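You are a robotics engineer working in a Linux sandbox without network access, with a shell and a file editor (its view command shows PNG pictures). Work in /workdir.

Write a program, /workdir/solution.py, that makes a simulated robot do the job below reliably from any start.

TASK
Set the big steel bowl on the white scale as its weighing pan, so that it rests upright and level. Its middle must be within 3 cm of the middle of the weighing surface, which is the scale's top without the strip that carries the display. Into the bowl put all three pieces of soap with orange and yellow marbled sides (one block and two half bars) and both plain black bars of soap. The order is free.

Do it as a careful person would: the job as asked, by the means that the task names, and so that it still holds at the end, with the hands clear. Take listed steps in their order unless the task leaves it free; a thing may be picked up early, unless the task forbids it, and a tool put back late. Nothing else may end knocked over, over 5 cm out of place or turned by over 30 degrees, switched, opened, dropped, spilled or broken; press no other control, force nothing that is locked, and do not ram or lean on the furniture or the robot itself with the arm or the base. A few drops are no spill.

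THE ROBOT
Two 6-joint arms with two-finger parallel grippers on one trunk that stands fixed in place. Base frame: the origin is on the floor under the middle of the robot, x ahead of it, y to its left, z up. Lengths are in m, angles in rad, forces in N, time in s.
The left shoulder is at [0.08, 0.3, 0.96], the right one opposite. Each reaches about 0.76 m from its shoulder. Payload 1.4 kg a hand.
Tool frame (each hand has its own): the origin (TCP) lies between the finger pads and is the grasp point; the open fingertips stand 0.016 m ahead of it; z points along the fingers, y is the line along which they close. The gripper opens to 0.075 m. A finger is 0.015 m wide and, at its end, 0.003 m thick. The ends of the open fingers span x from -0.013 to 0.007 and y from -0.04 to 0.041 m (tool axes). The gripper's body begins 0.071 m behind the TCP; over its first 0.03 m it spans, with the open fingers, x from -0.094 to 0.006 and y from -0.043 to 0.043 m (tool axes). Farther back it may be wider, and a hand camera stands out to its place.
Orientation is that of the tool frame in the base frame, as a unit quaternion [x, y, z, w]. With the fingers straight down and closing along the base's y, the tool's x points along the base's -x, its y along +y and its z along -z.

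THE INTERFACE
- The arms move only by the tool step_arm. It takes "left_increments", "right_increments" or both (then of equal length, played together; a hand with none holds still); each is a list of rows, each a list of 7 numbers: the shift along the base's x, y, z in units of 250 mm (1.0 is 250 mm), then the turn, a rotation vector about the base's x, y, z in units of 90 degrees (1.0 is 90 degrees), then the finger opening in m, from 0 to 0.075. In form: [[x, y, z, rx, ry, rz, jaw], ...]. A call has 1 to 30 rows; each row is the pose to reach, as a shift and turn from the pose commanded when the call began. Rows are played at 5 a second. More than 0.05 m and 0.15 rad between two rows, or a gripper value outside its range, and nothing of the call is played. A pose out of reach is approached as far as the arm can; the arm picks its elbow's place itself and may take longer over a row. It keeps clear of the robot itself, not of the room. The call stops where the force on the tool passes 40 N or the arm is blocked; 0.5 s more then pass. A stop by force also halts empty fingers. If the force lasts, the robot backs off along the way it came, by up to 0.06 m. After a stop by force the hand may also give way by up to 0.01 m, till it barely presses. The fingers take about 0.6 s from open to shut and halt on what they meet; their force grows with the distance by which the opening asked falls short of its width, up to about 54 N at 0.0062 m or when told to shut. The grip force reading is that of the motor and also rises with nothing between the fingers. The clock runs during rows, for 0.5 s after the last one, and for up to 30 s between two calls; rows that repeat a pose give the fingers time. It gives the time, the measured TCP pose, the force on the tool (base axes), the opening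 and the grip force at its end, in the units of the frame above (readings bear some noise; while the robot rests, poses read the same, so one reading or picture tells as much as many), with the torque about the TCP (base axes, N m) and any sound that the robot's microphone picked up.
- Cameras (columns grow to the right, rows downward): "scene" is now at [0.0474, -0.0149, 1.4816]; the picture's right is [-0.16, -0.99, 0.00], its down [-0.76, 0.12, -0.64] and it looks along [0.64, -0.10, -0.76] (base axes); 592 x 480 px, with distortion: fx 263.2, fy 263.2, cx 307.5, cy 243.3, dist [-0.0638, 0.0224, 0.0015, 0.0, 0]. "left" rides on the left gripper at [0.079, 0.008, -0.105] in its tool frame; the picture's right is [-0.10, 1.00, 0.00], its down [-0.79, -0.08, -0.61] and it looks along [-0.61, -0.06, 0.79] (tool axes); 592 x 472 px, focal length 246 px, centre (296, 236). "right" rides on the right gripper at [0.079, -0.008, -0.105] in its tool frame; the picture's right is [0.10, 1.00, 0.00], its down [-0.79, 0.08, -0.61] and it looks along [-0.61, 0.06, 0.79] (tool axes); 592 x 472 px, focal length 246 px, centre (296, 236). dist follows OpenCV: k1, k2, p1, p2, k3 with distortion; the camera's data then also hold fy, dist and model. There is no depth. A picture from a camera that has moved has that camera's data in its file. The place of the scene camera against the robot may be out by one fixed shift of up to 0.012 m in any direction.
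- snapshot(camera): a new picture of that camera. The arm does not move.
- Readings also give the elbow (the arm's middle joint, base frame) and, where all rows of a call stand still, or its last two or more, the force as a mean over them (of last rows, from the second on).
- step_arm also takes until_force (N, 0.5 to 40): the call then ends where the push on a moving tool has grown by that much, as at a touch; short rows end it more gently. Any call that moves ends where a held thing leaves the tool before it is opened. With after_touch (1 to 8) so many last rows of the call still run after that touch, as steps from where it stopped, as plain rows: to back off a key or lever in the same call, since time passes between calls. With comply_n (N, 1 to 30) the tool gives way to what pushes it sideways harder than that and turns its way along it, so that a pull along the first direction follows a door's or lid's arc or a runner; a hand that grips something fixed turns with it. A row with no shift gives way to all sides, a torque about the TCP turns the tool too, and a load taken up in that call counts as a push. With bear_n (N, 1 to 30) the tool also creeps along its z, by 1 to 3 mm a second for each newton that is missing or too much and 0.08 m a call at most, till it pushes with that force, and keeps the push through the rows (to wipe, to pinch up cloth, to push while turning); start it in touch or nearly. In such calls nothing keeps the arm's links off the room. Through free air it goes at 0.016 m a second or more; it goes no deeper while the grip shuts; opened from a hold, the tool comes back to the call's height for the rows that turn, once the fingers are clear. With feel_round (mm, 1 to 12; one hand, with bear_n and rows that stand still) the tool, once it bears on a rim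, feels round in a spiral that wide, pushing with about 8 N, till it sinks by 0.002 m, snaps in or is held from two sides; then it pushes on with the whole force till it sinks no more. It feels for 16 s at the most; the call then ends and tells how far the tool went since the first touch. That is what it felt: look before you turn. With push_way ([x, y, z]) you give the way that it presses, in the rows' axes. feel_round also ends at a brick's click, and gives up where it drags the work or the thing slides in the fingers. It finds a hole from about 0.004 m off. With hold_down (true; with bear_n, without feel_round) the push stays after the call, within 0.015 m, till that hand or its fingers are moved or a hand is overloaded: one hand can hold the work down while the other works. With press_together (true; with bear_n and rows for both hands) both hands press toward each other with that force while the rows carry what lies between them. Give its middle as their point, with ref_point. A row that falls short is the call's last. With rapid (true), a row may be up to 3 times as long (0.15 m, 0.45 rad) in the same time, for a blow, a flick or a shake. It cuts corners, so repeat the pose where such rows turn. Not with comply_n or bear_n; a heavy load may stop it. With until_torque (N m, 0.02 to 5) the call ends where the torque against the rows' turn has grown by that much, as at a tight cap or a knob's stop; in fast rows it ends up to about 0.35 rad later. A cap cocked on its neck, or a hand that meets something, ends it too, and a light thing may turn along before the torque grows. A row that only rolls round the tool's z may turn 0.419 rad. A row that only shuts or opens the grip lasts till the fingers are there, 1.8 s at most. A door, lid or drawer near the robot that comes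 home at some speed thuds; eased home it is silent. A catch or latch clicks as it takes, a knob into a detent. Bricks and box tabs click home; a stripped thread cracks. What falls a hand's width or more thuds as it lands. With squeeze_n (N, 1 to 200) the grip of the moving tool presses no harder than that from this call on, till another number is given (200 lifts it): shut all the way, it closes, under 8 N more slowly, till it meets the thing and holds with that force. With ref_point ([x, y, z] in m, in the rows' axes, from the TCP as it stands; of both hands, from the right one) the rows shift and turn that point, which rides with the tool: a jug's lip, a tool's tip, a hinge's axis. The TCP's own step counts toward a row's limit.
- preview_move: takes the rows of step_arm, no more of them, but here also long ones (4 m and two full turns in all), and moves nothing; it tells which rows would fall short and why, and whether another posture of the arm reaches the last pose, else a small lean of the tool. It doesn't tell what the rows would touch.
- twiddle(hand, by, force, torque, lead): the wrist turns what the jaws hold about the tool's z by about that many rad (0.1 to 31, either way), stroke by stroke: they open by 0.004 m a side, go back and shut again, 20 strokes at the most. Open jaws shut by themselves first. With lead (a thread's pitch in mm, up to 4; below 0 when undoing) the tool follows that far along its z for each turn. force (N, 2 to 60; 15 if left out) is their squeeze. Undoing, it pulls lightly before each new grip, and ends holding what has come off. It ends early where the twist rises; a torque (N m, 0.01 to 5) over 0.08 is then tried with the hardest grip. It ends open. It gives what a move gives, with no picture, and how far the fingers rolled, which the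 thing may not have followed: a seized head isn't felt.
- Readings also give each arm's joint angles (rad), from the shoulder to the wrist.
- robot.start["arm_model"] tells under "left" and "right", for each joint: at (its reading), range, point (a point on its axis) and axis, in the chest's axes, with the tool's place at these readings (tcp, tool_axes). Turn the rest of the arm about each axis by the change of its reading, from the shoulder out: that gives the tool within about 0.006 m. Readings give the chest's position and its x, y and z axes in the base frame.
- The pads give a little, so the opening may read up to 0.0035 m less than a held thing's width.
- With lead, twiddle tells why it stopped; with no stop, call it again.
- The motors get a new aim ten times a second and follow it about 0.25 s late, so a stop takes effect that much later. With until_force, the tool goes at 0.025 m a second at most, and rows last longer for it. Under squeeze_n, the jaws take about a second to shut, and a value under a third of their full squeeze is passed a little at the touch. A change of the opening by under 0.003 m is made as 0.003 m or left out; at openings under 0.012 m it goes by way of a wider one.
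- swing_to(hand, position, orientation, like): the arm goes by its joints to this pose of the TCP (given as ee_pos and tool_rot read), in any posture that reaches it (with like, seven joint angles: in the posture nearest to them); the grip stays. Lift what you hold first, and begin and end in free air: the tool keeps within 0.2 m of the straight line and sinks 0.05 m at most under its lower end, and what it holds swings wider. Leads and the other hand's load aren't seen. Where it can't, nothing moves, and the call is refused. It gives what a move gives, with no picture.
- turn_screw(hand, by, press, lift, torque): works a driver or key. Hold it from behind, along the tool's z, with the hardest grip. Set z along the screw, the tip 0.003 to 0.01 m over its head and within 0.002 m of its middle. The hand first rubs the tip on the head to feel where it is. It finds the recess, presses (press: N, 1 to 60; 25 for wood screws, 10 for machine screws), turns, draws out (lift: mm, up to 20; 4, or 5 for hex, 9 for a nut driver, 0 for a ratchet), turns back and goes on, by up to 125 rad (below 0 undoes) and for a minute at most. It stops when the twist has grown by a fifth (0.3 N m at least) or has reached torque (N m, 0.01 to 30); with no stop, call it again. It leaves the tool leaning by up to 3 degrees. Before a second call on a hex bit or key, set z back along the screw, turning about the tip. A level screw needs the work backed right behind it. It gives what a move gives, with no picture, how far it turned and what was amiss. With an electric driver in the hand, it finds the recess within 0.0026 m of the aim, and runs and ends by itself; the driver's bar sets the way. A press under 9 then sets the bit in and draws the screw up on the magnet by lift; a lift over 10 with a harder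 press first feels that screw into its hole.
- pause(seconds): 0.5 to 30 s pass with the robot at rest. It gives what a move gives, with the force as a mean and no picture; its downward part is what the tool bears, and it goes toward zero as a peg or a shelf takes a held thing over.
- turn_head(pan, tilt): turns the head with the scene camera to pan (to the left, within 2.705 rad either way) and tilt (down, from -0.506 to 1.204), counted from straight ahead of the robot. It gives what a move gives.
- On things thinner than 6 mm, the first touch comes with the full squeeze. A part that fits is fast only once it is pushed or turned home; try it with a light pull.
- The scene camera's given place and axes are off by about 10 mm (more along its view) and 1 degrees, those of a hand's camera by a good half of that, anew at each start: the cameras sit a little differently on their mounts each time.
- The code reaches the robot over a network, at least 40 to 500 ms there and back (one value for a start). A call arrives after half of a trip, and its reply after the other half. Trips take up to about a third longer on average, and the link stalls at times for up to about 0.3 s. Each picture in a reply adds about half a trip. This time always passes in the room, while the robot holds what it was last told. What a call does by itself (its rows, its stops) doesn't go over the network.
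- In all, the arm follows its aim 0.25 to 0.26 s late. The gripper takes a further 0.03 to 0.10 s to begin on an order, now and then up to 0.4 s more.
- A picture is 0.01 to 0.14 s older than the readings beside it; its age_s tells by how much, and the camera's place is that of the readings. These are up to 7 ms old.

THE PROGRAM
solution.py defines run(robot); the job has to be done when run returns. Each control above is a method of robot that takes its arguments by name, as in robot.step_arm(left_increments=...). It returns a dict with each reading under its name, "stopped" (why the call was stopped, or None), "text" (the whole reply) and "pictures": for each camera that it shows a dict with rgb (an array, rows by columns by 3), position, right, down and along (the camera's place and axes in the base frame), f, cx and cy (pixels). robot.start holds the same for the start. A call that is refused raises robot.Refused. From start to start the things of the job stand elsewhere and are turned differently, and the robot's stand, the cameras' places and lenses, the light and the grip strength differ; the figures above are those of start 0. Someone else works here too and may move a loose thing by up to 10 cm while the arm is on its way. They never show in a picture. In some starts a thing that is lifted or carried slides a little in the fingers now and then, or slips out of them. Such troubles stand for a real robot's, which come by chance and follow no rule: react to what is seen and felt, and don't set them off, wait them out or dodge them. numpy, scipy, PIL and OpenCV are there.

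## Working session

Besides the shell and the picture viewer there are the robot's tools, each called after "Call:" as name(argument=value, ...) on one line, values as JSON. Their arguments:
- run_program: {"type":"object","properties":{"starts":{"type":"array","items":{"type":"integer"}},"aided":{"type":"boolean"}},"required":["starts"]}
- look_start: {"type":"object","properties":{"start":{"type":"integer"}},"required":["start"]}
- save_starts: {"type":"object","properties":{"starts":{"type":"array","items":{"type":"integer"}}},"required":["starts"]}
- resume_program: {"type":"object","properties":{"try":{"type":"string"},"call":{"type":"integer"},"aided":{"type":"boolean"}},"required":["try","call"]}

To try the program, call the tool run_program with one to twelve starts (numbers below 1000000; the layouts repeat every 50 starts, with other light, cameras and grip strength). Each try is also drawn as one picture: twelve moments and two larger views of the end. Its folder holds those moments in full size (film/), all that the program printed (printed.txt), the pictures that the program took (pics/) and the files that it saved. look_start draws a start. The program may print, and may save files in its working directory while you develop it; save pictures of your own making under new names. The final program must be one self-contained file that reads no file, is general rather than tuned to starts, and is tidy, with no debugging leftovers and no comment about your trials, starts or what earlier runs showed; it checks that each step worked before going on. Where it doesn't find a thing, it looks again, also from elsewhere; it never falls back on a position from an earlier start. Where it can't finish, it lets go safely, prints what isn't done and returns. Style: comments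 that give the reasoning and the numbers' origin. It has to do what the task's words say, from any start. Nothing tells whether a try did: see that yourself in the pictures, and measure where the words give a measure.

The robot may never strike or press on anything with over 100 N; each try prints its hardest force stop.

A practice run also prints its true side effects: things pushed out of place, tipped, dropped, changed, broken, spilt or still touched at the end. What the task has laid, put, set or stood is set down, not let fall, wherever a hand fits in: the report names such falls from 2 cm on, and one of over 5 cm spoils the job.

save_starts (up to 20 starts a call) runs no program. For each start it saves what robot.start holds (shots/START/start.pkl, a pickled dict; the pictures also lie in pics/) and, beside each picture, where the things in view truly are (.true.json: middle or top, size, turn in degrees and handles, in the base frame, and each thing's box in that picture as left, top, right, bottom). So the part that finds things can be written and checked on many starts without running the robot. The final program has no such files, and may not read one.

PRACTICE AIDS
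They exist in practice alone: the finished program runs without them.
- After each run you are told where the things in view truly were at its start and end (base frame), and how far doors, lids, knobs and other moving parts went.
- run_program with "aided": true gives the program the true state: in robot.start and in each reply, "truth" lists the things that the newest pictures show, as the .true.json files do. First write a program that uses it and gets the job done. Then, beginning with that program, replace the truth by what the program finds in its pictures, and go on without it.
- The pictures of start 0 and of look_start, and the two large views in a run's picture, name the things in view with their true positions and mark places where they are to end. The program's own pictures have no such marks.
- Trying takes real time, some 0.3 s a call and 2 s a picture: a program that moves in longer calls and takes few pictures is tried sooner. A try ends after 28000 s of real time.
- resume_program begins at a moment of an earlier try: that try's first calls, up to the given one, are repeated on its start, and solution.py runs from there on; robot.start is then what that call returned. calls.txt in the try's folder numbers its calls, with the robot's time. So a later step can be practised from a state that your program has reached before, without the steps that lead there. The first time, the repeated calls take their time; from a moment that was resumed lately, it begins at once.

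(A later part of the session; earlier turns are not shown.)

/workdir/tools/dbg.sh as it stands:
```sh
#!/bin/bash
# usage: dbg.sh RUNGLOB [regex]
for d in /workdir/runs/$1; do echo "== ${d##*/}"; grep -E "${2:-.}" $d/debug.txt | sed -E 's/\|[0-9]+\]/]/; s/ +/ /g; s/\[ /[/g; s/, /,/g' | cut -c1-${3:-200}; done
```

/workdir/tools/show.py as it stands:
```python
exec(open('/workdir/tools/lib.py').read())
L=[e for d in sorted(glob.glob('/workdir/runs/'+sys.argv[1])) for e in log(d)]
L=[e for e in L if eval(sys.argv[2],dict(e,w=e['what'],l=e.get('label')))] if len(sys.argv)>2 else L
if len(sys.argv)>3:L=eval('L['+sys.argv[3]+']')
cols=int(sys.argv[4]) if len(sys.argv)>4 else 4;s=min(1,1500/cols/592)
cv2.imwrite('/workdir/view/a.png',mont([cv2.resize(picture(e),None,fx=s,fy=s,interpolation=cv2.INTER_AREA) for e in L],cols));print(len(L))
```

Call:
run_program(starts=[101,102,103,104,105,106], aided=true)

```text
start 101: the program ran to its end; ended at 1467 s after 473 calls; force stops 0; side effects: ivory soap tipped; clay soap tipped; honey soap on the floor; ivory soap was pushed out of place; clay soap was pushed out of place; honey soap was dropped, not set down; picture: runs/035_start101/film.png
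truly, at the start (base frame, m): steel mixing bowl middle [0.571, -0.366, 0.922], turned 92.0 degrees; kitchen scale pan top [0.562, -0.13, 0.878], turned 90.0 degrees; marbled soap half bar middle [0.496, 0.16, 0.916], turned -90.0 degrees; marbled soap half bar middle [0.495, 0.159, 0.879], turned -90.0 degrees; marbled soap bar middle [0.489, 0.312, 0.904], turned -71.0 degrees; tar soap bar middle [0.54, 0.017, 0.9], turned -90.0 degrees; tar soap bar middle [0.536, 0.011, 0.873], turned -90.0 degrees; clay soap bar middle [0.558, 0.314, 0.893], turned -90.0 degrees; clay soap bar middle [0.58, 0.314, 0.893], turned -90.0 degrees; plain soap bar middle [0.577, 0.191, 0.873], turned -90.0 degrees; plain soap bar middle [0.577, 0.19, 0.9], turned -90.0 degrees; rose soap bar middle [0.602, 0.315, 0.893], turned -90.0 degrees; plain soap bar middle [0.579, 0.173, 0.929], turned -90.0 degrees; rose soap bar middle [0.622, 0.314, 0.892], turned -90.0 degrees; kitchen scale middle [0.58, -0.13, 0.869], turned 90.0 degrees; rose soap bar middle [0.645, 0.314, 0.892], turned -90.0 degrees
truly, at the end (base frame, m): steel mixing bowl middle [0.557, -0.128, 0.94], turned 92.0 degrees; marbled soap half bar middle [0.543, -0.136, 0.901], turned -28.0 degrees; marbled soap bar middle [0.541, 0.128, 0.882], turned -124.0 degrees; tar soap bar middle [0.573, -0.122, 0.914], turned -45.0 degrees; tar soap bar middle [0.577, -0.091, 0.927], turned -39.0 degrees; clay soap bar middle [0.523, 0.313, 0.87], turned -88.0 degrees
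truly, parts that move: kitchen scale tare button slides from 0 (shut) to 2 (open) mm: -0 at the start, -0 to -0 on the way, -0 at the end; press lever turns from 0 (shut) to 90 (open) degrees: -0 at the start, -0 to -0 on the way, -0 at the end; press ram slides from 0 (shut) to 38 (open) mm: -0 at the start, -0 to -0 on the way, -0 at the end
Looking again, because the load slipped out of the fingers.
Looking again, because something is in the hand's way.
Looking again, because the marbled block is not where it was seen.
Looking again, because something is in the hand's way.
Looking again, because the fingers shut to 22 mm instead of 37 mm.
Looking again, because something is in the hand's way.
Looking again, because something is in the hand's way.
Looking again, because the marbled half bar is not where it was seen.
Looking again, because the black bar is not where it was seen.
Looking again, because the marbled block is not where it was seen.
Looking again, because something is in the hand's way.
Looking again, because something is in the hand's way.
Looking again, because the fingers shut to 0 mm instead of 37 mm.
Looking again, because the fingers shut to 0 mm instead of 22 mm.
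Looking again, because the marbled half bar is not where it was seen.
Looking again, because the fingers shut to 0 mm instead of 42 mm.
Not done: 1 x marbled block not known to be in the bowl; 1 x marbled half bar not known to be in the bowl.

start 102: the program ran to its end; ended at 483 s after 275 calls; force stops 0; side effects: marbled soap half bar was let fall 2 cm into its place; picture: runs/035_start102/film.png
truly, at the start (base frame, m): steel mixing bowl middle [0.64, -0.31, 0.922], turned -90.0 degrees; kitchen scale pan top [0.612, -0.08, 0.878], turned 90.0 degrees; marbled soap half bar middle [0.546, 0.21, 0.916], turned -90.0 degrees; marbled soap half bar middle [0.545, 0.209, 0.879], turned -90.0 degrees; marbled soap bar middle [0.528, 0.323, 0.904], turned -43.0 degrees; tar soap bar middle [0.59, 0.067, 0.9], turned -90.0 degrees; tar soap bar middle [0.586, 0.061, 0.873], turned -90.0 degrees; clay soap bar middle [0.608, 0.364, 0.893], turned -90.0 degrees; plain soap bar middle [0.627, 0.241, 0.873], turned -90.0 degrees; plain soap bar middle [0.627, 0.24, 0.9], turned -90.0 degrees; clay soap bar middle [0.63, 0.364, 0.893], turned -90.0 degrees; plain soap bar middle [0.629, 0.223, 0.929], turned -90.0 degrees; rose soap bar middle [0.652, 0.365, 0.893], turned -90.0 degrees; rose soap bar middle [0.672, 0.364, 0.892], turned -90.0 degrees; sage soap bar middle [0.695, 0.26, 0.893], turned -90.0 degrees; rose soap bar middle [0.695, 0.364, 0.892], turned -90.0 degrees
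truly, at the end (base frame, m): steel mixing bowl middle [0.607, -0.069, 0.94], turned -90.0 degrees; marbled soap half bar middle [0.592, -0.093, 0.904], turned 165.0 degrees; marbled soap half bar middle [0.628, -0.047, 0.908], turned 166.0 degrees; marbled soap bar middle [0.605, -0.064, 0.902], turned 58.0 degrees; tar soap bar middle [0.604, -0.075, 0.939], turned -34.0 degrees; tar soap bar middle [0.597, -0.066, 0.967], turned -36.0 degrees; clay soap bar middle [0.608, 0.364, 0.893], turned -90.0 degrees; clay soap bar middle [0.63, 0.364, 0.893], turned -90.0 degrees
truly, parts that move: kitchen scale tare button slides from 0 (shut) to 2 (open) mm: -0 at the start, -0 to -0 on the way, -0 at the end; press lever turns from 0 (shut) to 90 (open) degrees: -0 at the start, -0 to -0 on the way, -0 at the end; press ram slides from 0 (shut) to 38 (open) mm: -0 at the start, -0 to -0 on the way, -0 at the end
The bowl stands on the scale with all five pieces of soap in it.

start 103: the program ran to its end; ended at 717 s after 348 calls; force stops 0; side effects: none; picture: runs/035_start103/film.png
truly, at the start (base frame, m): steel mixing bowl middle [0.517, -0.355, 0.922], turned -8.0 degrees; kitchen scale pan top [0.512, -0.08, 0.878], turned 90.0 degrees; marbled soap half bar middle [0.446, 0.21, 0.916], turned -90.0 degrees; marbled soap half bar middle [0.445, 0.209, 0.879], turned -90.0 degrees; marbled soap bar middle [0.426, 0.316, 0.904], turned -158.0 degrees; tar soap bar middle [0.49, 0.067, 0.9], turned -90.0 degrees; tar soap bar middle [0.486, 0.061, 0.873], turned -90.0 degrees; clay soap bar middle [0.508, 0.364, 0.893], turned -90.0 degrees; plain soap bar middle [0.527, 0.241, 0.873], turned -90.0 degrees; plain soap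 bar middle [0.527, 0.24, 0.9], turned -90.0 degrees; clay soap bar middle [0.53, 0.364, 0.893], turned -90.0 degrees; plain soap bar middle [0.529, 0.223, 0.929], turned -90.0 degrees; rose soap bar middle [0.552, 0.365, 0.893], turned -90.0 degrees; rose soap bar middle [0.572, 0.364, 0.892], turned -90.0 degrees; sage soap bar middle [0.595, 0.26, 0.893], turned -90.0 degrees; rose soap bar middle [0.595, 0.364, 0.892], turned -90.0 degrees
truly, at the end (base frame, m): steel mixing bowl middle [0.516, -0.076, 0.94], turned -8.0 degrees; marbled soap half bar middle [0.524, -0.049, 0.905], turned 174.0 degrees; marbled soap half bar middle [0.487, -0.108, 0.914], turned 172.0 degrees; marbled soap bar middle [0.512, -0.08, 0.898], turned -116.0 degrees; tar soap bar middle [0.505, -0.066, 0.936], turned -35.0 degrees; tar soap bar middle [0.494, -0.052, 0.966], turned -44.0 degrees; clay soap bar middle [0.508, 0.364, 0.893], turned -90.0 degrees; clay soap bar middle [0.53, 0.364, 0.893], turned -90.0 degrees; rose soap bar middle [0.552, 0.365, 0.893], turned -90.0 degrees; rose soap bar middle [0.572, 0.364, 0.892], turned -90.0 degrees; plain soap bar middle [0.533, 0.234, 0.929], turned -94.0 degrees; rose soap bar middle [0.595, 0.364, 0.892], turned -90.0 degrees; plain soap bar middle [0.527, 0.241, 0.9], turned -90.0 degrees; plain soap bar middle [0.527, 0.242, 0.873], turned -90.0 degrees; rose soap bar middle [0.621, 0.365, 0.893], turned -90.0 degrees
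truly, parts that move: press lever turns from 0 (shut) to 90 (open) degrees: -0 at the start, -0 to -0 on the way, -0 at the end; press ram slides from 0 (shut) to 38 (open) mm: -0 at the start, -0 to -0 on the way, -0 at the end; kitchen scale tare button slides from 0 (shut) to 2 (open) mm: -0 at the start, -0 to -0 on the way, -0 at the end
Looking again, because the load slipped out of the fingers.
Looking again, because the load slipped out of the fingers.
Looking again, because the load slipped out of the fingers.
The bowl stands on the scale with all five pieces of soap in it.

start 104: the program ran to its end; ended at 545 s after 341 calls; force stops 0; side effects: none; picture: runs/035_start104/film.png
truly, at the start (base frame, m): steel mixing bowl middle [0.54, -0.31, 0.922], turned -90.0 degrees; kitchen scale pan top [0.512, -0.08, 0.878], turned 90.0 degrees; marbled soap half bar middle [0.446, 0.21, 0.916], turned -90.0 degrees; marbled soap half bar middle [0.445, 0.209, 0.879], turned -90.0 degrees; marbled soap bar middle [0.437, 0.439, 0.904], turned -118.0 degrees; tar soap bar middle [0.49, 0.067, 0.9], turned -90.0 degrees; tar soap bar middle [0.486, 0.061, 0.873], turned -90.0 degrees; clay soap bar middle [0.508, 0.364, 0.893], turned -90.0 degrees; plain soap bar middle [0.527, 0.241, 0.873], turned -90.0 degrees; plain soap bar middle [0.527, 0.24, 0.9], turned -90.0 degrees; clay soap bar middle [0.53, 0.364, 0.893], turned -90.0 degrees; plain soap bar middle [0.529, 0.223, 0.929], turned -90.0 degrees; rose soap bar middle [0.552, 0.365, 0.893], turned -90.0 degrees; rose soap bar middle [0.572, 0.364, 0.892], turned -90.0 degrees; sage soap bar middle [0.595, 0.26, 0.893], turned -90.0 degrees; rose soap bar middle [0.595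, 0.364, 0.892], turned -90.0 degrees
truly, at the end (base frame, m): steel mixing bowl middle [0.514, -0.083, 0.94], turned -92.0 degrees; marbled soap half bar middle [0.476, -0.103, 0.905], turned 120.0 degrees; marbled soap half bar middle [0.551, -0.065, 0.914], turned 128.0 degrees; marbled soap bar middle [0.516, -0.084, 0.901], turned -160.0 degrees; tar soap bar middle [0.477, -0.059, 0.934], turned -38.0 degrees; tar soap bar middle [0.529, -0.125, 0.94], turned -70.0 degrees; clay soap bar middle [0.508, 0.364, 0.893], turned -90.0 degrees; clay soap bar middle [0.53, 0.364, 0.893], turned -90.0 degrees; rose soap bar middle [0.552, 0.365, 0.893], turned -90.0 degrees; rose soap bar middle [0.572, 0.364, 0.892], turned -90.0 degrees; rose soap bar middle [0.595, 0.364, 0.892], turned -90.0 degrees; plain soap bar middle [0.531, 0.223, 0.929], turned -88.0 degrees; plain soap bar middle [0.528, 0.24, 0.9], turned -89.0 degrees; plain soap bar middle [0.527, 0.242, 0.873], turned -90.0 degrees; rose soap bar middle [0.621, 0.365, 0.893], turned -90.0 degrees
truly, parts that move: kitchen scale tare button slides from 0 (shut) to 2 (open) mm: -0 at the start, -0 to -0 on the way, -0 at the end; press lever turns from 0 (shut) to 90 (open) degrees: -0 at the start, -0 to -0 on the way, -0 at the end; press ram slides from 0 (shut) to 38 (open) mm: -0 at the start, -0 to -0 on the way, -0 at the end
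Looking again, because the load slipped out of the fingers.
Looking again, because the black bar is not where it was seen.
The bowl stands on the scale with all five pieces of soap in it.

start 105: the program ran to its end; ended at 1339 s after 476 calls; force stops 0; side effects: none; picture: runs/035_start105/film.png
truly, at the start (base frame, m): steel mixing bowl middle [0.54, -0.31, 0.922], turned -90.0 degrees; kitchen scale pan top [0.512, -0.08, 0.878], turned 90.0 degrees; marbled soap half bar middle [0.446, 0.21, 0.916], turned -90.0 degrees; marbled soap half bar middle [0.445, 0.209, 0.879], turned -90.0 degrees; marbled soap bar middle [0.453, 0.327, 0.904], turned 93.0 degrees; tar soap bar middle [0.49, 0.067, 0.9], turned -90.0 degrees; tar soap bar middle [0.486, 0.061, 0.873], turned -90.0 degrees; clay soap bar middle [0.508, 0.364, 0.893], turned -90.0 degrees; plain soap bar middle [0.527, 0.241, 0.873], turned -90.0 degrees; plain soap bar middle [0.527, 0.24, 0.9], turned -90.0 degrees; clay soap bar middle [0.53, 0.364, 0.893], turned -90.0 degrees; plain soap bar middle [0.529, 0.223, 0.929], turned -90.0 degrees; rose soap bar middle [0.552, 0.365, 0.893], turned -90.0 degrees; rose soap bar middle [0.572, 0.364, 0.892], turned -90.0 degrees; sage soap bar middle [0.595, 0.26, 0.893], turned -90.0 degrees; rose soap bar middle [0.595, 0.364, 0.892], turned -90.0 degrees
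truly, at the end (base frame, m): steel mixing bowl middle [0.513, -0.074, 0.94], turned -91.0 degrees; marbled soap half bar middle [0.517, -0.066, 0.929], turned 132.0 degrees; marbled soap bar middle [0.507, -0.072, 0.901], turned -123.0 degrees; tar soap bar middle [0.489, -0.043, 0.953], turned -40.0 degrees; tar soap bar middle [0.491, -0.104, 0.924], turned -33.0 degrees; clay soap bar middle [0.508, 0.364, 0.893], turned -90.0 degrees; clay soap bar middle [0.53, 0.364, 0.893], turned -90.0 degrees; rose soap bar middle [0.552, 0.365, 0.893], turned -90.0 degrees; rose soap bar middle [0.572, 0.364, 0.892], turned -90.0 degrees; rose soap bar middle [0.595, 0.364, 0.892], turned -90.0 degrees; plain soap bar middle [0.529, 0.223, 0.929], turned -90.0 degrees; plain soap bar middle [0.527, 0.24, 0.9], turned -90.0 degrees; plain soap bar middle [0.527, 0.241, 0.873], turned -90.0 degrees; rose soap bar middle [0.621, 0.365, 0.893], turned -90.0 degrees
truly, parts that move: kitchen scale tare button slides from 0 (shut) to 2 (open) mm: -0 at the start, -0 to -0 on the way, -0 at the end; press ram slides from 0 (shut) to 38 (open) mm: -0 at the start, -0 to -0 on the way, -0 at the end; press lever turns from 0 (shut) to 90 (open) degrees: -0 at the start, -0 to -0 on the way, -0 at the end
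Looking again, because the load slipped out of the fingers.
Looking again, because the bowl hangs over the black bar.
Looking again, because the black bar is not where it was seen.
Looking again, because the marbled half bar is not where it was seen.
Looking again, because the fingers shut to 0 mm instead of 58 mm.
Looking again, because the load slipped out of the fingers.
The bowl stands on the scale with all five pieces of soap in it.

start 106: the program ran to its end; ended at 611 s after 338 calls; force stops 0; side effects: tar soap was dropped, not set down; tar soap bar was let fall 10 cm into its place; picture: runs/035_start106/film.png
truly, at the start (base frame, m): steel mixing bowl middle [0.575, -0.256, 0.922], turned 0.0 degrees; kitchen scale pan top [0.562, 0.02, 0.878], turned 90.0 degrees; marbled soap half bar middle [0.496, 0.31, 0.916], turned -90.0 degrees; marbled soap half bar middle [0.495, 0.309, 0.879], turned -90.0 degrees; marbled soap bar middle [0.494, 0.442, 0.904], turned 173.0 degrees; tar soap bar middle [0.54, 0.167, 0.9], turned -90.0 degrees; tar soap bar middle [0.536, 0.161, 0.873], turned -90.0 degrees; plain soap bar middle [0.577, 0.341, 0.873], turned -90.0 degrees; plain soap bar middle [0.577, 0.34, 0.9], turned -90.0 degrees; plain soap bar middle [0.579, 0.323, 0.929], turned -90.0 degrees; soap crumb middle [0.57, 0.225, 0.861], turned -82.0 degrees; clay soap bar middle [0.558, 0.464, 0.893], turned -90.0 degrees; charcoal soap bar middle [0.629, 0.249, 0.893], turned -90.0 degrees; clay soap bar middle [0.58, 0.464, 0.893], turned -90.0 degrees; sage soap bar middle [0.645, 0.36, 0.893], turned -90.0 degrees; rose soap bar middle [0.602, 0.465, 0.893], turned -90.0 degrees
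truly, at the end (base frame, m): steel mixing bowl middle [0.556, 0.031, 0.94], turned 11.0 degrees; marbled soap half bar middle [0.533, -0.006, 0.906], turned 159.0 degrees; marbled soap half bar middle [0.572, 0.049, 0.905], turned 166.0 degrees; marbled soap bar middle [0.55, 0.031, 0.902], turned 57.0 degrees; tar soap bar middle [0.52, 0.036, 0.936], turned -29.0 degrees; tar soap bar middle [0.572, 0.065, 0.942], turned 101.0 degrees; clay soap bar middle [0.558, 0.464, 0.893], turned -90.0 degrees; clay soap bar middle [0.58, 0.464, 0.893], turned -90.0 degrees; plain soap bar middle [0.58, 0.328, 0.929], turned -94.0 degrees; rose soap bar middle [0.602, 0.465, 0.893], turned -90.0 degrees; plain soap bar middle [0.577, 0.341, 0.9], turned -90.0 degrees; rose soap bar middle [0.622, 0.464, 0.892], turned -90.0 degrees; plain soap bar middle [0.577, 0.342, 0.873], turned -90.0 degrees
truly, parts that move: press lever turns from 0 (shut) to 90 (open) degrees: -0 at the start, -0 to -0 on the way, -0 at the end; press ram slides from 0 (shut) to 38 (open) mm: -0 at the start, -0 to -0 on the way, -0 at the end; kitchen scale tare button slides from 0 (shut) to 2 (open) mm: -0 at the start, -0 to -0 on the way, -0 at the end
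Looking again, because the bowl is not where it was seen.
Looking again, because the load slipped out of the fingers.
Looking again, because the load slipped out of the fingers.
Looking again, because the load slipped out of the fingers.
The bowl stands on the scale with all five pieces of soap in it.
```

```bash
cd /workdir; tools/dbg.sh 035_start101 "SURVEY|truth|LOOK|piece|GRIP|took|SETBACK|DROP|miss" 210 | head -90
```

```text
== 035_start101
[4] SURVEY pan [562 -124 878] yaw -179.8 front -116 pile 0 bowl [6 -235 -18] lack[-24,143,874]91/27 lack[-24,143,900]91/27 half[-70,288,879]71/37 half[-70,288,916]71/37 ed b[-74,438,904]31/88
[4] truth steb[571,-366,922](92,0) kit [562,-130,878](90,None) marh[496,160,916](-90,0) marh[495,159,879](-90,0) marb[489,312,904](-71,0) tarr[540,17,900](-90,0) tarr[536,11,873](-90,0)
[15] took 14
[16] peek took ('ste',[567,-366,924],93.0,2)
[38] SURVEY pile 0 bowl [-9 3 0] lack[-24,144,874]91/27 lack[-24,144,900]91/27 half[-70,288,879]71/37 half[-70,288,916]71/37 ed b[-74,439,904]35/88
[38] truth steb[556,-129,940](92,0) kit [562,-130,878](90,None) marh[496,160,916](-90,0) marh[495,159,879](-90,0) marb[489,312,904](-71,0) tarr[540,17,900](-90,0) tarr[536,11,873](-90,0)
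[38] GRIP marbled block rel [0 0 30] p[488 315 934] head 123 tilt 14 bank -0 w 42 70 at [-74 439 904] 35 0.0 back [-0.082 0.127 0.989] cost 0.046
[41] piece 0.82[3 5 3]8 0.67[-3 5 1]8 err [-3 2 0] [0.2 -0.5 -1.9]
[41] GRIP marbled block rel [-3 -2 30] p[486 312 934] head 44 tilt 40 bank 0 w 35 63 at [-74 439 904] 43 0.0 back [-0.296 -0.282 0.912] cost 0.063
[43] piece 0.84[0 2 -3]3 err [-2 3 1] [0.7 0.6 -1.7]
[45] piece 0.84[4 4 0]3 err [-5 1 -1] [0.7 0.8 -1.7]
[48] piece 0.86[1 3 0]-3 err [-5 -1 -1] [0.7 0.9 -1.7]
[51] took 35
[52] peek took ('mar',[490,311,905],-70.0,0)
[55] DROP at [-33 215 1048]
[57] SETBACK the load slipped out of the fingers ['transfer','lay','travel','_dropplay','play'] [[519,81,1079],[253,-501,1106]]
[61] SURVEY pile 0 bowl [-9 2 0] lack[-24,143,874]91/27 lack[-24,143,900]91/27 half[-82,296,878]88/37 ed b[-24,457,906]34/42L half[-22,274,871]87/22
[61] truth steb[556,-129,940](92,0) kit [562,-130,878](90,None) marh[247,428,18](-61,1) marh[482,166,879](-73,0) marb[524,139,882](177,90) tarr[540,15,900](-90,0) tarr[536,11,873](-90,0)
[61] GRIP marbled block rel [-13 -9 26] p[525 324 932] head 32 tilt 18 bank -1 w 35 63 at [-24 457 906] 34 44.7 back [0.087 0.087 0.992] cost 0.081
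[62] LOOK -0.6 p[9 -14 81] head -34 tilt 22 bank 0 [1 -80 175]
[64] piece 0.57[15 4 8]14/50 0.82[6 -7 -13]-5/28 0.75[-1 -1 2]0/27 err [2 9 2] [1.4 -0.8 -0.8]
[64] GRIP marbled block rel [2 20 1] p[570 354 888] head -114 tilt 30 bank -2 w 42 56 at [6 458 887] 87 27.4 back [-0.076 -0.337 0.938] cost 0.370
[66] piece 0.43[2 -5 -4]2/26 err [1 12 3] [0.3 1. -1.4]
[68] piece 0.42[-1 -3 5]0/27 err [2 15 1] [-0.3 1.3 -1.3]
[73] move miss [-3 2 -27] lead [-14 12 -49] slack 18
[73] SETBACK something is in the hand's way ['transfer','pick','approach'] [[570,340,946],[253,-501,1106]]
[78] SURVEY pile 0 bowl [-9 3 0] lack[-24,143,874]91/27 lack[-24,143,900]91/27 half[-82,296,878]88/37 ed b[-24,457,906]34/42L half[-22,274,871]87/22
[78] truth steb[556,-129,940](92,0) kit [562,-130,878](90,None) marh[482,166,879](-73,0) marb[524,139,882](177,90) tarr[540,15,900](-90,0) tarr[536,11,873](-90,0)
[78] GRIP marbled block rel [-13 -9 26] p[525 324 932] head 32 tilt 18 bank -2 w 35 63 at [-24 457 906] 34 44.7 back [0.14 0.13 0.981] cost 0.080
[79] LOOK 0 p[16 -5 81] head 0 tilt 21 bank 0 [0 -80 176]
[81] piece 0.64[21 -5 -23]-3/54 0.91[12 6 -14]-4/39 0.87[7 -7 -34]-14/51 err [0 9 0] [0.4 0. -2. ]
[81] GRIP marbled block rel [-15 -22 20] p[549 301 893] head 77 tilt 44 bank -38 w 35 49 at [2 448 873] 86 39.0 back [-0.592 -0.296 0.75 ] cost 0.084
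[83] piece 0.42[-1 14 7]-1/36 err [3 0 -12] [1.2 1.1 -1.6]
[86] piece 0.45[-2 2 0]-2/33 err [5 -2 -12] [1.2 1. -1.6]
[89] piece 0.38[-1 -3 7]-5/32 err [4 -2 -12] [1.1 0.9 -1.5]
[89] SETBACK the marbled block is not where it was seen ['transfer','pick','sight_piece','accept'] [[533,291,917],[253,-501,1106]]
[93] SURVEY pile 0 bowl [-9 2 0] lack[-24,143,874]91/27 lack[-24,143,900]91/27 half[-82,296,878]88/37 ed b[-24,457,906]34/42L half[-22,273,871]87/22
[93] truth steb[556,-129,940](92,0) kit [562,-130,878](90,None) marh[482,166,879](-73,0) marb[524,139,882](177,90) tarr[540,15,900](-90,0) tarr[536,11,873](-90,0)
[93] GRIP marbled half bar rel [-1 -25 5] p[479 146 883] head 86 tilt 6 bank -3 w 22 50 at [-82 296 878] 88 0.0 back [-0.057 -0.412 0.909] cost 0.071
[94] LOOK 0.6 p[2 -4 71] head 34 tilt 35 bank 0 [-1 -69 169]
[96] piece 0.67[0 0 2]1 0.93[-9 -12 12]1/33 0.91[-8 -11 10]3/34 err [-1 10 0] [1.1 0.6 -1.3]
[96] GRIP marbled half bar rel [-8 24 12] p[443 179 900] head -82 tilt 44 bank 33 w 37 65 at [-111 279 888] 94 34.0 back [-0.525 0.262 0.81 ] cost 0.059
[98] piece 0.54[19 4 -24]-2/32 err [-16 -4 16] [0.7 -0.9 -1.5]
[99] move miss [0 0 -5] lead [-1 0 -4] slack 65
[100] piece 0.47[4 15 -6]0/32 err [-17 -15 21] [0.4 -1.1 -1.7]
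[103] piece 0.45[21 -2 0]-2/28 err [-36 -13 20] [0.4 -1. -1.7]
[105] piece 0.46[3 -5 -9]4/26 err [-39 -16 25] [0.3 -1.2 -1.8]
[111] move miss [3 -3 -10] lead [14 -17 -32] slack 70
[111] SETBACK something is in the hand's way ['transfer','pick','approach'] [[441,182,910],[253,-501,1106]]
[116] SURVEY pile 0 bowl [-9 2 0] lack[-24,143,874]91/27 lack[-24,143,900]91/27 half[-82,296,878]88/37 ed b[-24,457,906]34/42L half[-23,274,871]87/22
[116] truth steb[556,-129,940](92,0) kit [562,-130,878](90,None) marh[482,166,879](-73,0) marb[524,139,882](177,90) tarr[540,15,900](-90,0) tarr[536,11,873](-90,0)
[116] GRIP marbled half bar rel [1 25 5] p[481 197 883] head -83 tilt 46 bank 1 w 22 50 at [-82 296 878] 88 0.0 back [-0.061 0.402 0.913] cost 0.068
[117] LOOK -0.6 p[-2 -6 69] head -34 tilt 34 bank 0 [0 -68 167]
[119] piece 0.71[2 2 1]-2 0.91[-6 1 10]0/30 0.71[0 0 1]0 err [0 9 0] [0.9 -0.7 -1.3]
[119] GRIP marbled half bar rel [-5 25 9] p[448 208 897] head -87 tilt 48 bank 30 w 37 65 at [-109 307 888] 90 30.0 back [-0.459 0.4 0.793] cost 0.059
[121] piece 0.43[26 3 -2]1/34 err [-25 4 3] [0.6 -1.1 -1.3]
[124] piece 0.47[7 6 4]6/29 err [-32 1 0] [0.6 -1. -1.5]
[127] piece 0.47[0 0 0]0/27 err [-32 1 0] [0.6 -0.9 -1.5]
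[131] SETBACK the fingers shut to 22 mm instead of 37 mm ['transfer','pick','take'] [[447,206,899],[253,-501,1106]]
[136] SURVEY pile 0 bowl [-9 3 0] lack[-24,143,874]91/27 lack[-24,143,900]91/27 half[-69,290,878]98/37 ed b[-28,269,881]98/42 half[-4,454,879]88/22L
[136] truth steb[556,-129,940](92,0) kit [562,-130,878](90,None) marh[499,162,882](-65,25) marb[536,140,882](-173,90) tarr[540,15,900](-90,0) tarr[536,11,873](-90,0)
[136] GRIP marbled half bar rel [-5 30 5] p[489 196 883] head 106 tilt 38 bank -0 w 22 50 at [-69 290 878] 98 0.0 back [-0.125 0.4 0.908] cost 0.070
[137] LOOK -0.6 p[-10 -1 69] head -34 tilt 42 bank 0 [1 -69 168]
[139] piece 0.52[15 3 -5]-1 0.82[-6 1 3]-1/26 0.68[4 -2 -3]-2/20 err [0 9 1] [0.9 -0.8 -1.5]
[139] GRIP marbled half bar rel [-8 30 8] p[488 200 893] head -68 tilt 53 bank 25 w 22 50 at [-66 295 885] 97 26.2 back [-0.54 0.332 0.773] cost 0.068
[141] piece 0.86[3 4 0]0/29 err [-4 7 2] [0.8 -1.2 -1.4]
[144] piece 0.82[-3 3 0]-2/26 err [-2 6 3] [0.9 -1.2 -1.5]
[147] piece 0.81[-2 1 1]0/26 err [-1 6 3] [0.7 -1.1 -1.5]
[151] took 22
[152] peek took ('mar',[507,161,885],-52.0,26)
[153] move miss [-1 -3 6] lead [2 -2 6] slack 65
[158] move miss [0 0 6] lead [1 -3 14] slack 8
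[178] move miss [-6 4 11] lead [0 2 11] slack 17
[183] SURVEY pile 1 bowl [-9 2 0] lack[-24,143,874]91/27 lack[-24,143,900]91/27 half[-4,453,879]89/22L ed b[-1,272,881]126/42
[183] GRIP marbled half bar rel [-7 -25 12] p[551 304 891] head 81 tilt 41 bank -29 w 37 51 at [-4 453 879] 89 28.6 back [-0.479 -0.13 0.868] cost 0.162
[184] LOOK -0.6 p[2 -12 108] head -34 tilt 26 bank 0 [1 -103 188]
[186] piece 0.82[6 -1 -13]-5/26 0.94[8 3 -14]-9/65 0.82[6 -6 -13]-3/25 err [2 11 -5] [0.9 -0.2 -1.7]
[186] GRIP marbled half bar rel [7 9 15] p[565 344 902] head -141 tilt 39 bank -4 w 22 36 at [-5 458 887] 86 22.4 back [0.003 -0.199 0.98 ] cost 0.297
[188] piece 0.53[-3 -6 3]4/17 err [5 14 -5] [0.4 1.8 -1.4]
[190] piece 0.64[2 -7 3]0/12 err [4 20 -5] [0.2 1.7 -1.1]
[195] move miss [-2 1 -25] lead [-21 2 -47] slack 39
[195] SETBACK something is in the hand's way ['transfer','pick','approach'] [[559,334,960],[253,-501,1106]]
[200] SURVEY pile 1 bowl [-9 2 0] lack[-24,143,874]91/27 lack[-24,143,900]91/27 half[-13,270,878]105/37 ed b[-24,457,906]34/42L
[200] truth steb[556,-129,940](92,0) marh[546,-127,901](-20,0) marb[563,141,882](-144,90) tarr[540,15,900](-90,0) tarr[536,11,873](-90,0)
[200] GRIP marbled half bar rel [7 -26 17] p[556 119 895] head -82 tilt 20 bank 14 w 22 50 at [-13 270 878] 105 0.0 back [-0.202 -0.568 0.798] cost 0.178
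[201] LOOK -0.6 p[2 -10 108] head -34 tilt 27 bank 0 [0 -103 187]
[203] piece 0.49[-6 23 -10]13 0.81[6 9 -14]-1/28 0.74[2 -4 -2]-6/20 err [0 9 0] [0.7 -0.3 -1.6]
[203] GRIP marbled half bar rel [-13 29 11] p[523 202 891] head 73 tilt 30 bank -29 w 37 51 at [-26 297 880] 102 28.5 back [-0.527 0.293 0.798] cost 0.151
[206] piece 0.60[15 -23 -5]1/28 err [-16 31 1] [1.3 -0. -1.9]
```

View /workdir/runs/035_start101/film.png

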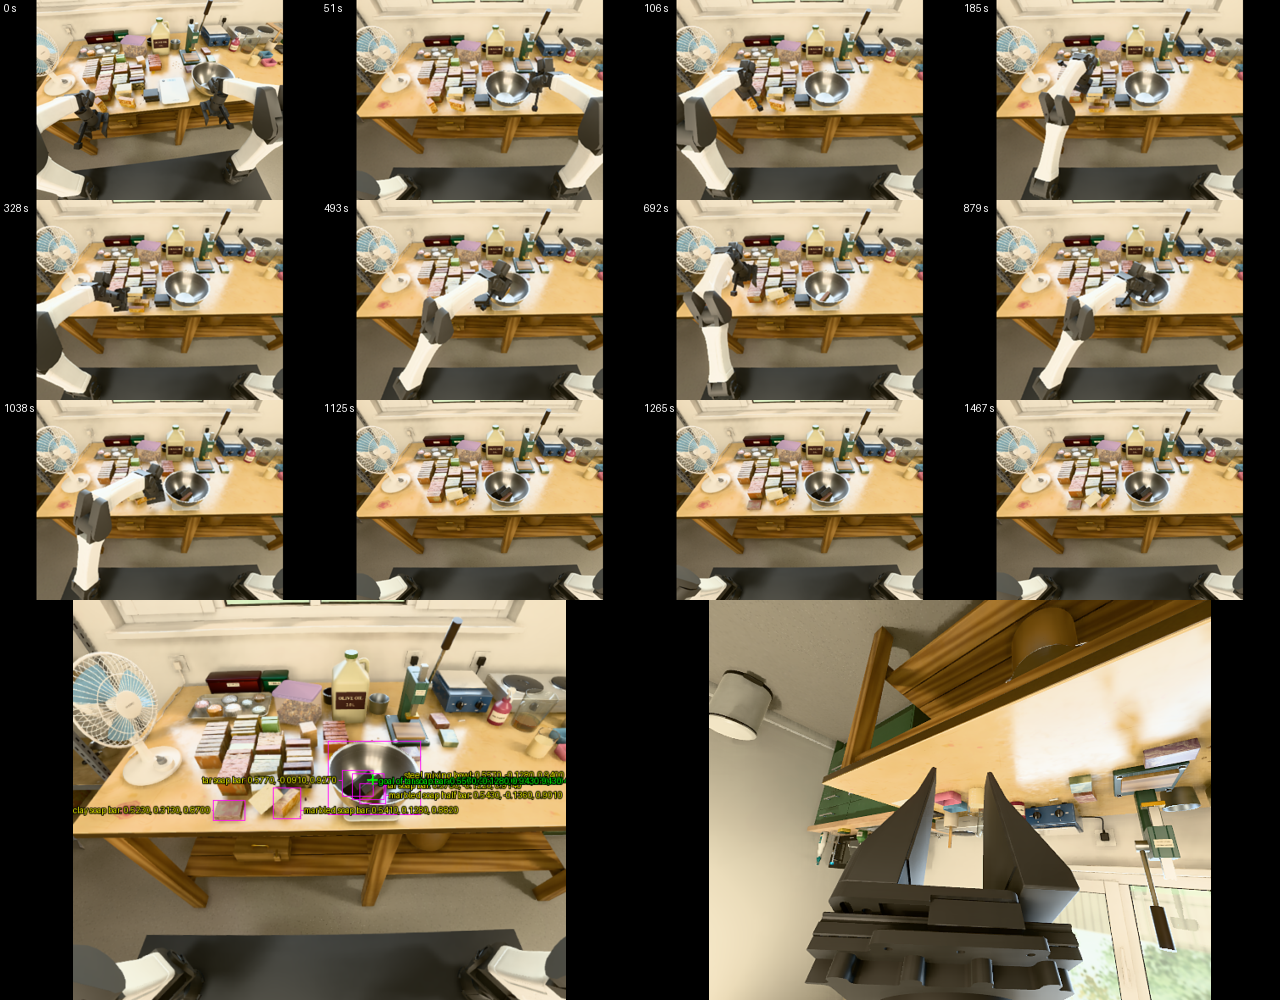

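```bash
cd /workdir; python tools/show.py 035_start101 "call in (61,64,81,96,98,119,121,139,186)" ":" 3
```

```text
9
```

View /workdir/view/a.png

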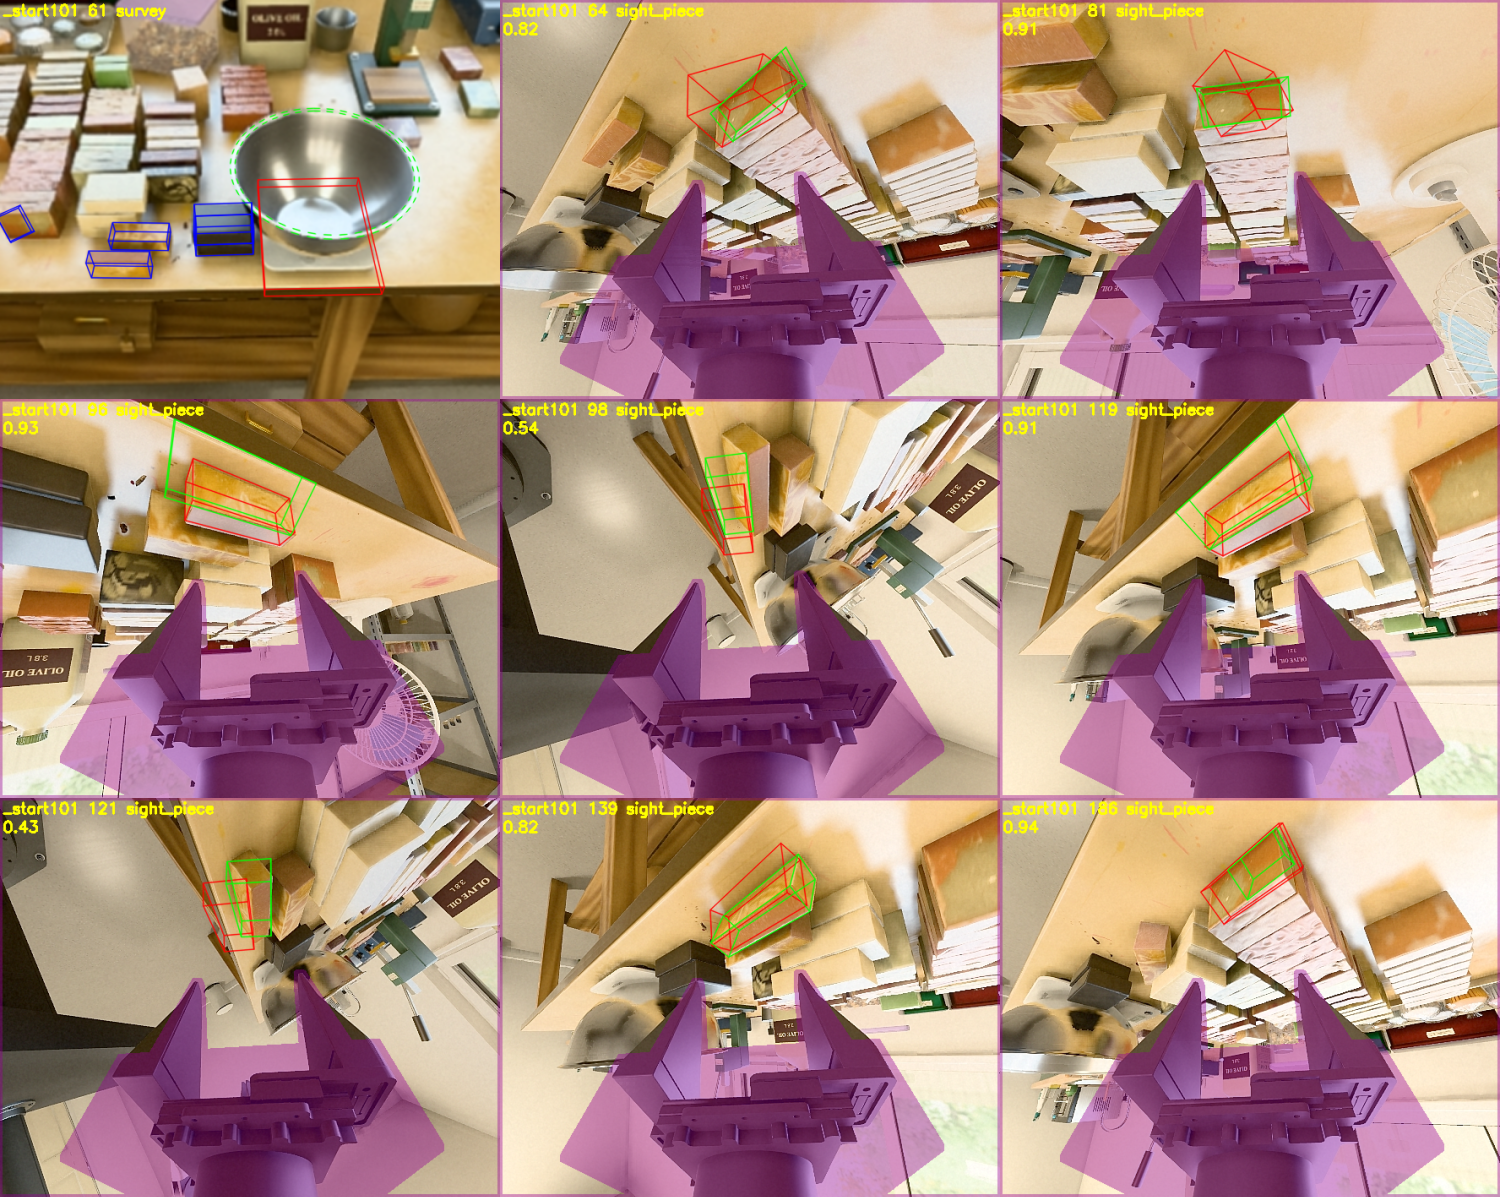

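```bash
cd /workdir; nproc; cat /tmp/ed.py; tools/dbg.sh 035_start105 "SURVEY|truth|LOOK|piece|GRIP|took|SETBACK|DROP|miss" 190 | sed -n '/DROP/,$p' | grep -v "^\[[0-9]*\] GRIP.*cost 0\.[2-9]" | head -70
```

```text
2
def sub(f,a,b):
    f='/workdir/'+f;s=open(f).read();assert s.count(a)==1,(f,a,s.count(a));open(f,'w').write(s.replace(a,b))
def between(f,a,b,new):
    f='/workdir/'+f;s=open(f).read();assert s.count(a)==1,(f,a,s.count(a));i=s.index(a);j=s.index(b,i) if b else len(s);open(f,'w').write(s[:i]+new+s[j:])
[106] DROP at [-11 158 1062]
[108] SETBACK the load slipped out of the fingers ['transfer','lay','travel','_dropplay','play'] [[453,91,1066],[252,-501,1106]]
[118] SURVEY pile 1 bowl [4 5 0] half[-66,289,878]71/37 lack[-9,130,874]175/27 lack[-9,130,900]175/27
[118] truth steb[513,-75,940](-90,0) kit [512,-80,878](90,None) marh[495,94,926](167,91) marh[445,209,879](-90,0) marb[509,-70,901](-122,90) tarr[490,68,900](-90,0) tarr[486,61,873](-90,0)
[118] GRIP marbled half bar rel [-8 -24 5] p[414 192 883] head 71 tilt 38 bank -6 w 22 50 at [-66 289 878] 71 0.0 back [-0.214 -0.369 0.904] cost 0.055
[119] LOOK -0.6 p[-11 8 66] head -34 tilt 44 bank 0 [0 -68 167]
[121] piece 0.83[3 0 3]1 0.83[-4 4 3]3 0.81[-28 17 19]-7/29 err [-19 5 -1] [1. -1.1 0.3]
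[121] GRIP marbled half bar rel [-7 -24 5] p[415 192 883] head 72 tilt 38 bank -6 w 22 50 at [-66 289 878] 73 0.0 back [-0.205 -0.366 0.908] cost 0.055
[123] piece 1.00[4 -1 -2]-2 err [-21 7 3] [1.3 -1.5 -0.8]
[125] piece 0.95[3 7 -3]1 err [-22 5 3] [1.7 -1.6 -0.8]
[127] piece 0.93[0 1 1]-1 err [-22 5 2] [1.7 -1.5 -0.8]
[130] took 21
[131] peek took ('mar',[445,210,880],-89.0,5)
[170] SURVEY pile 2 bowl [4 5 0] lack[-8,130,874]176/27 lack[-8,130,900]176/27
[170] SETBACK the bowl hangs over the black bar ['transfer','pick','check_overhang'] [[252,499,1106],[252,-501,1106]]
[178] SURVEY pile 2 bowl [4 5 0] lack[-7,128,874]177/27 lack[-7,128,900]177/27
[178] truth steb[513,-75,940](-90,0) kit [512,-80,878](90,None) marh[495,94,926](167,91) marh[535,-39,905](162,50) marb[508,-72,901](-121,90) tarr[490,68,900](-90,0) tarr[486,61,873](-90,0)
[189] took 14
[190] peek took ('ste',[514,-73,941],-91.0,1)
[225] SURVEY pile 2 bowl [3 -42 0] lack[-21,129,874]90/27 lack[-21,129,900]90/27
[225] GRIP black bar rel [0 25 13] p[467 81 913] head -76 tilt 40 bank 2 w 58 75 at [-21 129 900] 90 0.0 back [-0.12 0.393 0.912] cost 0.066
[226] LOOK -0.6 p[-20 15 63] head -34 tilt 55 bank 0 [0 -68 167]
[228] piece 0.51[4 19 1]0 0.73[-12 4 9]3/36 0.68[-5 -1 -9]4/60 err [-18 6 2] [1.1 -1.5 0.9]
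[228] GRIP black bar rel [-12 -13 20] p[438 58 914] head 49 tilt 15 bank -15 w 58 75 at [-38 143 894] 56 33.2 back [-0.188 0.206 0.96 ] cost 0.058
[230] piece 0.63[17 -16 7]23/35 err [-18 6 0] [1.8 -1.7 -0.3]
[230] SETBACK the black bar is not where it was seen ['transfer','pick','sight_piece','accept'] [[427,72,1005],[253,-500,1106]]
[238] SURVEY pile 2 bowl [3 -42 0] lack[-20,129,874]90/27 lack[-20,129,900]90/27 half[-111,35,871]88/22
[238] truth steb[512,-121,940](-91,0) kit [512,-80,878](90,None) marh[495,94,926](167,91) marh[533,-86,904](161,51) marb[506,-118,901](-122,90) tarr[490,68,900](-90,0) tarr[486,61,873](-90,0
[238] GRIP marbled half bar rel [1 26 15] p[378 -12 886] head 54 tilt 20 bank -14 w 37 65 at [-111 35 871] 88 0.0 back [-0.18 0.286 0.941] cost 0.159
[238] GRIP marbled half bar rel [1 29 8] p[378 -9 879] head 59 tilt 16 bank -15 w 37 65 at [-111 35 871] 88 0.0 back [-0.195 0.274 0.942] cost 0.155
[239] LOOK -0.6 p[-27 16 72] head -34 tilt 47 bank 0 [0 -68 167]
[242] piece 0.32[30 12 -2]2 0.58[0 -1 -16]18/54 0.50[6 -4 -19]9/37 err [-14 -3 -1] [-3.7 1.2 -0.4]
[242] SETBACK the marbled half bar is not where it was seen ['transfer','pick','sight_piece','accept'] [[256,498,1105],[350,-25,949]]
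[250] SURVEY pile 2 bowl [3 -41 0] lack[-19,128,874]89/27 lack[-19,128,900]89/27 half[13,180,878]164/37
[250] truth steb[512,-121,940](-91,0) kit [512,-80,878](90,None) marh[495,94,926](167,91) marh[533,-86,904](161,51) marb[506,-118,901](-122,90) tarr[490,68,900](-90,0) tarr[486,61,873](-90,0
[250] GRIP black bar rel [0 25 11] p[470 81 911] head -76 tilt 40 bank 2 w 58 75 at [-19 128 900] 89 0.0 back [-0.127 0.39 0.912] cost 0.075
[251] LOOK 0 p[6 35 72] head 0 tilt 18 bank 0 [-32 -65 181]
[253] piece 0.68[-1 16 3]0 0.81[2 -7 -16]-3/24 0.79[0 -10 -22]-2/3 err [-18 4 1] [1.7 -1.4 -0.1]
[253] GRIP black bar rel [-30 1 11] p[444 53 905] head 2 tilt 58 bank -15 w 58 75 at [-14 125 894] 179 3.3 back [-0.453 0.239 0.859] cost 0.102
[255] piece 0.71[-15 5 0]0/7 err [-15 1 7] [0.9 -1.3 1. ]
[257] piece 0.56[-23 3 4]-3/8 err [1 -1 4] [0.9 -1.1 1. ]
[260] piece 0.64[10 6 6]1/2 err [-2 -8 -1] [1. -1. 0.8]
[265] SETBACK the fingers shut to 0 mm instead of 58 mm ['transfer','pick','take'] [[444,54,906],[247,-503,1111]]
[271] SURVEY pile 2 bowl [3 -41 0] lack[-22,142,874]92/27 lack[-22,142,900]92/27 half[27,165,878]4/37
[271] truth steb[512,-121,940](-91,0) kit [512,-80,878](90,None) marh[504,90,926](173,91) marh[533,-86,904](161,51) marb[506,-118,901](-122,90) tarr[491,68,900](-91,0) tarr[486,61,873](-90,0
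[271] GRIP marbled half bar rel [10 1 20] p[525 93 898] head 4 tilt 27 bank -0 w 22 50 at [27 165 878] 4 0.0 back [-0.371 -0.024 0.929] cost 0.199
[272] LOOK 0.6 p[-40 8 86] head 34 tilt 28 bank 0 [-26 -70 207]
[274] piece 0.40[1 24 0]-11 0.69[6 24 4]-21/51 0.66[1 2 -2]1/44 err [-18 4 3] [1.9 -1.6 0.8]
[274] GRIP marbled half bar rel [-25 3 10] p[459 100 935] head -6 tilt 40 bank -0 w 37 65 at [-5 170 925] 173 0.0 back [-0.408 0.046 0.912] cost 0.046
[276] piece 0.53[3 -1 -5]0 err [-18 5 4] [1.4 -1.1 1.3]
[278] piece 0.52[3 -1 2]0 err [-20 6 2] [1.4 -1.2 1.1]
[281] piece 0.48[4 1 -3]-1 err [-21 4 4] [1.3 -1.3 0.8]
[284] piece 0.47[0 0 2]1 err [-22 4 2] [1.3 -1.1 0.6]
[289] took 35
[290] peek took ('mar',[504,91,926],174.0,91)
[292] move miss [2 0 6] lead [3 -2 14] slack 90
[322] SURVEY pile 3 bowl [3 -41 0] lack[-21,143,874]91/27 lack[-21,143,900]91/27
[335] took 13
[336] peek took ('ste',[513,-119,941],-91.0,1)
[367] SURVEY pile 3 bowl [4 6 0] lack[-22,143,874]91/27 lack[-22,143,900]91/27
[367] GRIP black bar rel [0 26 12] p[466 95 913] head -77 tilt 46 bank -0 w 58 75 at [-22 143 900] 91 0.0 back [-0.1 0.443 0.891] cost 0.074
[371] piece 0.81[5 5 -2]-4 err [-21 -1 -1] [1.7 -1.1 -1.4]
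[373] piece 0.82[3 5 2]1 err [-23 -2 -1] [1.7 -1. -0.9]
[376] piece 0.72[-1 -4 2]0 err [-22 1 -2] [1.7 -1. -0.2]
[379] took 59
[380] peek took ('tar',[495,72,901],-79.0,0)
[382] move miss [2 -1 6] lead [5 -3 17] slack 60
[383] DROP at [-29 206 965]
[385] SETBACK the load slipped out of the fingers ['transfer','lay','travel','_dropplay','play'] [[461,157,985],[252,-500,1105]]
[389] SURVEY pile 3 bowl [4 6 0] lack[-23,140,874]92/27 lack[-40,238,874]113/27
```

```bash
cd /workdir; for d in runs/0{20,21,23,25,29,30,31,32}_*; do if ! grep -q "DROP at" $d/debug.txt; then python - $d <<'EOF'
import sys,re
L=open(sys.argv[1]+'/debug.txt').read().split('\n');kind=None;g=None
for i,l in enumerate(L):
    m=re.search(r'peek took \(.(\w+)., (\[.*?\])',l)
    if m: kind=m.group(1),m.group(2)
    if 'SETBACK' in l and 'slipped' in l:
        nxt=[x for x in L[i:] if 'SURVEY' in x][:1]
        left=[x for x in L[max(0,i-3):i] if 'left the tool' in x]
        print(sys.argv[1][5:],kind,'lift' if "'lift'" in l else 'travel' if "'travel'" in l else 'other', re.sub(r'\s+',' ',l.split('] [[')[-1].split(']')[0]), '|', nxt and re.sub(r'\s+',' ',nxt[0].split('bowl')[1].split(']',1)[1])[:130])
EOF
fi; done; ls -d runs/0{20,21,23,25,29,30,31,32}_* | wc -l
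```

```text
020_start14 ('tar', '[493, 122, 900]') other 471, 164, 960 |  lack[-27,166,874]102/27 lack[-27,166,900]102/27
021_start25 ('tar', '[489, 59, 873]') lift 466, 107, 924 |  lack[-31,142,874]95/27
021_start26 ('mar', '[545, 260, 880]') travel 542, 162, 1056 |  lack[-21,140,874]97/27 lack[-21,140,900]97/27 half[-40,206,871]4/22
021_start27 ('mar', '[487, 336, 904]') lift 490, 348, 988 |  lack[-20,144,874]92/27 lack[-20,144,900]92/27 half[-66,290,879]72/37 half[-66,290,916]72/37 ed b[-78,436,878]123/35
023_start26 ('mar', '[548, 260, 916]') lift 528, 259, 952 |  lack[-20,144,874]91/27 lack[-20,144,900]91/27 half[-65,292,879]69/37 half[-65,292,916]69/37
023_start27 ('mar', '[488, 336, 905]') travel 499, 323, 998 |  lack[-20,148,874]93/27 lack[-20,148,900]93/27 half[-64,291,879]72/37 half[-64,291,916]72/37 ed b[-34,430,878]91/35
023_start34 ('mar', '[548, 158, 881]') travel 527, 78, 1011 |  lack[-21,143,874]90/27 lack[-21,143,900]90/27
025_start38 ('ste', '[565, -145, 934]') lift 259, 505, 1107 | []
029_start66 ('mar', '[448, 209, 880]') travel 436, 170, 970 |  lack[-1,147,874]5/27 lack[-1,147,900]5/27 half[-62,247,878]61/37
030_start38 ('mar', '[495, 260, 917]') travel 484, 202, 1016 |  lack[-21,147,874]90/27 lack[-21,147,900]90/27 half[-66,290,878]72/37 half[-71,205,878]21/37
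030_start67 ('mar', '[546, 210, 917]') lift 528, 201, 958 |  lack[-20,145,874]95/27 lack[-20,145,900]95/27 half[-58,295,879]69/37 half[-58,295,916]69/37
030_start67 ('tar', '[597, 63, 900]') lift 577, 136, 950 |  lack[-14,162,874]103/27 lack[-14,162,900]103/27
030_start72 ('tar', '[544, 64, 901]') lift 533, 125, 955 |  lack[-24,128,874]89/27 lack[-25,216,889]100/27L
031_start114 ('mar', '[447, 260, 916]') travel 438, 189, 1025 |  lack[-21,143,874]90/27 lack[-21,143,900]90/27 half[-63,290,878]71/37 half[-34,242,878]31/37
031_start75 ('tar', '[488, 63, 874]') travel 474, 149, 1003 |  lack[-23,206,874]103/27
031_start77 ('tar', '[540, 63, 875]') lift 535, 127, 907 |  lack[-19,178,874]87/27
032_start100 ('tar', '[595, 72, 900]') lift 580, 144, 949 |  lack[-22,175,874]99/27 lack[-22,175,900]99/27
032_start100 ('tar', '[587, 96, 901]') travel 576, 162, 1041 |  lack[-23,130,874]89/27 lack[-4,218,889]115/27L
65
```

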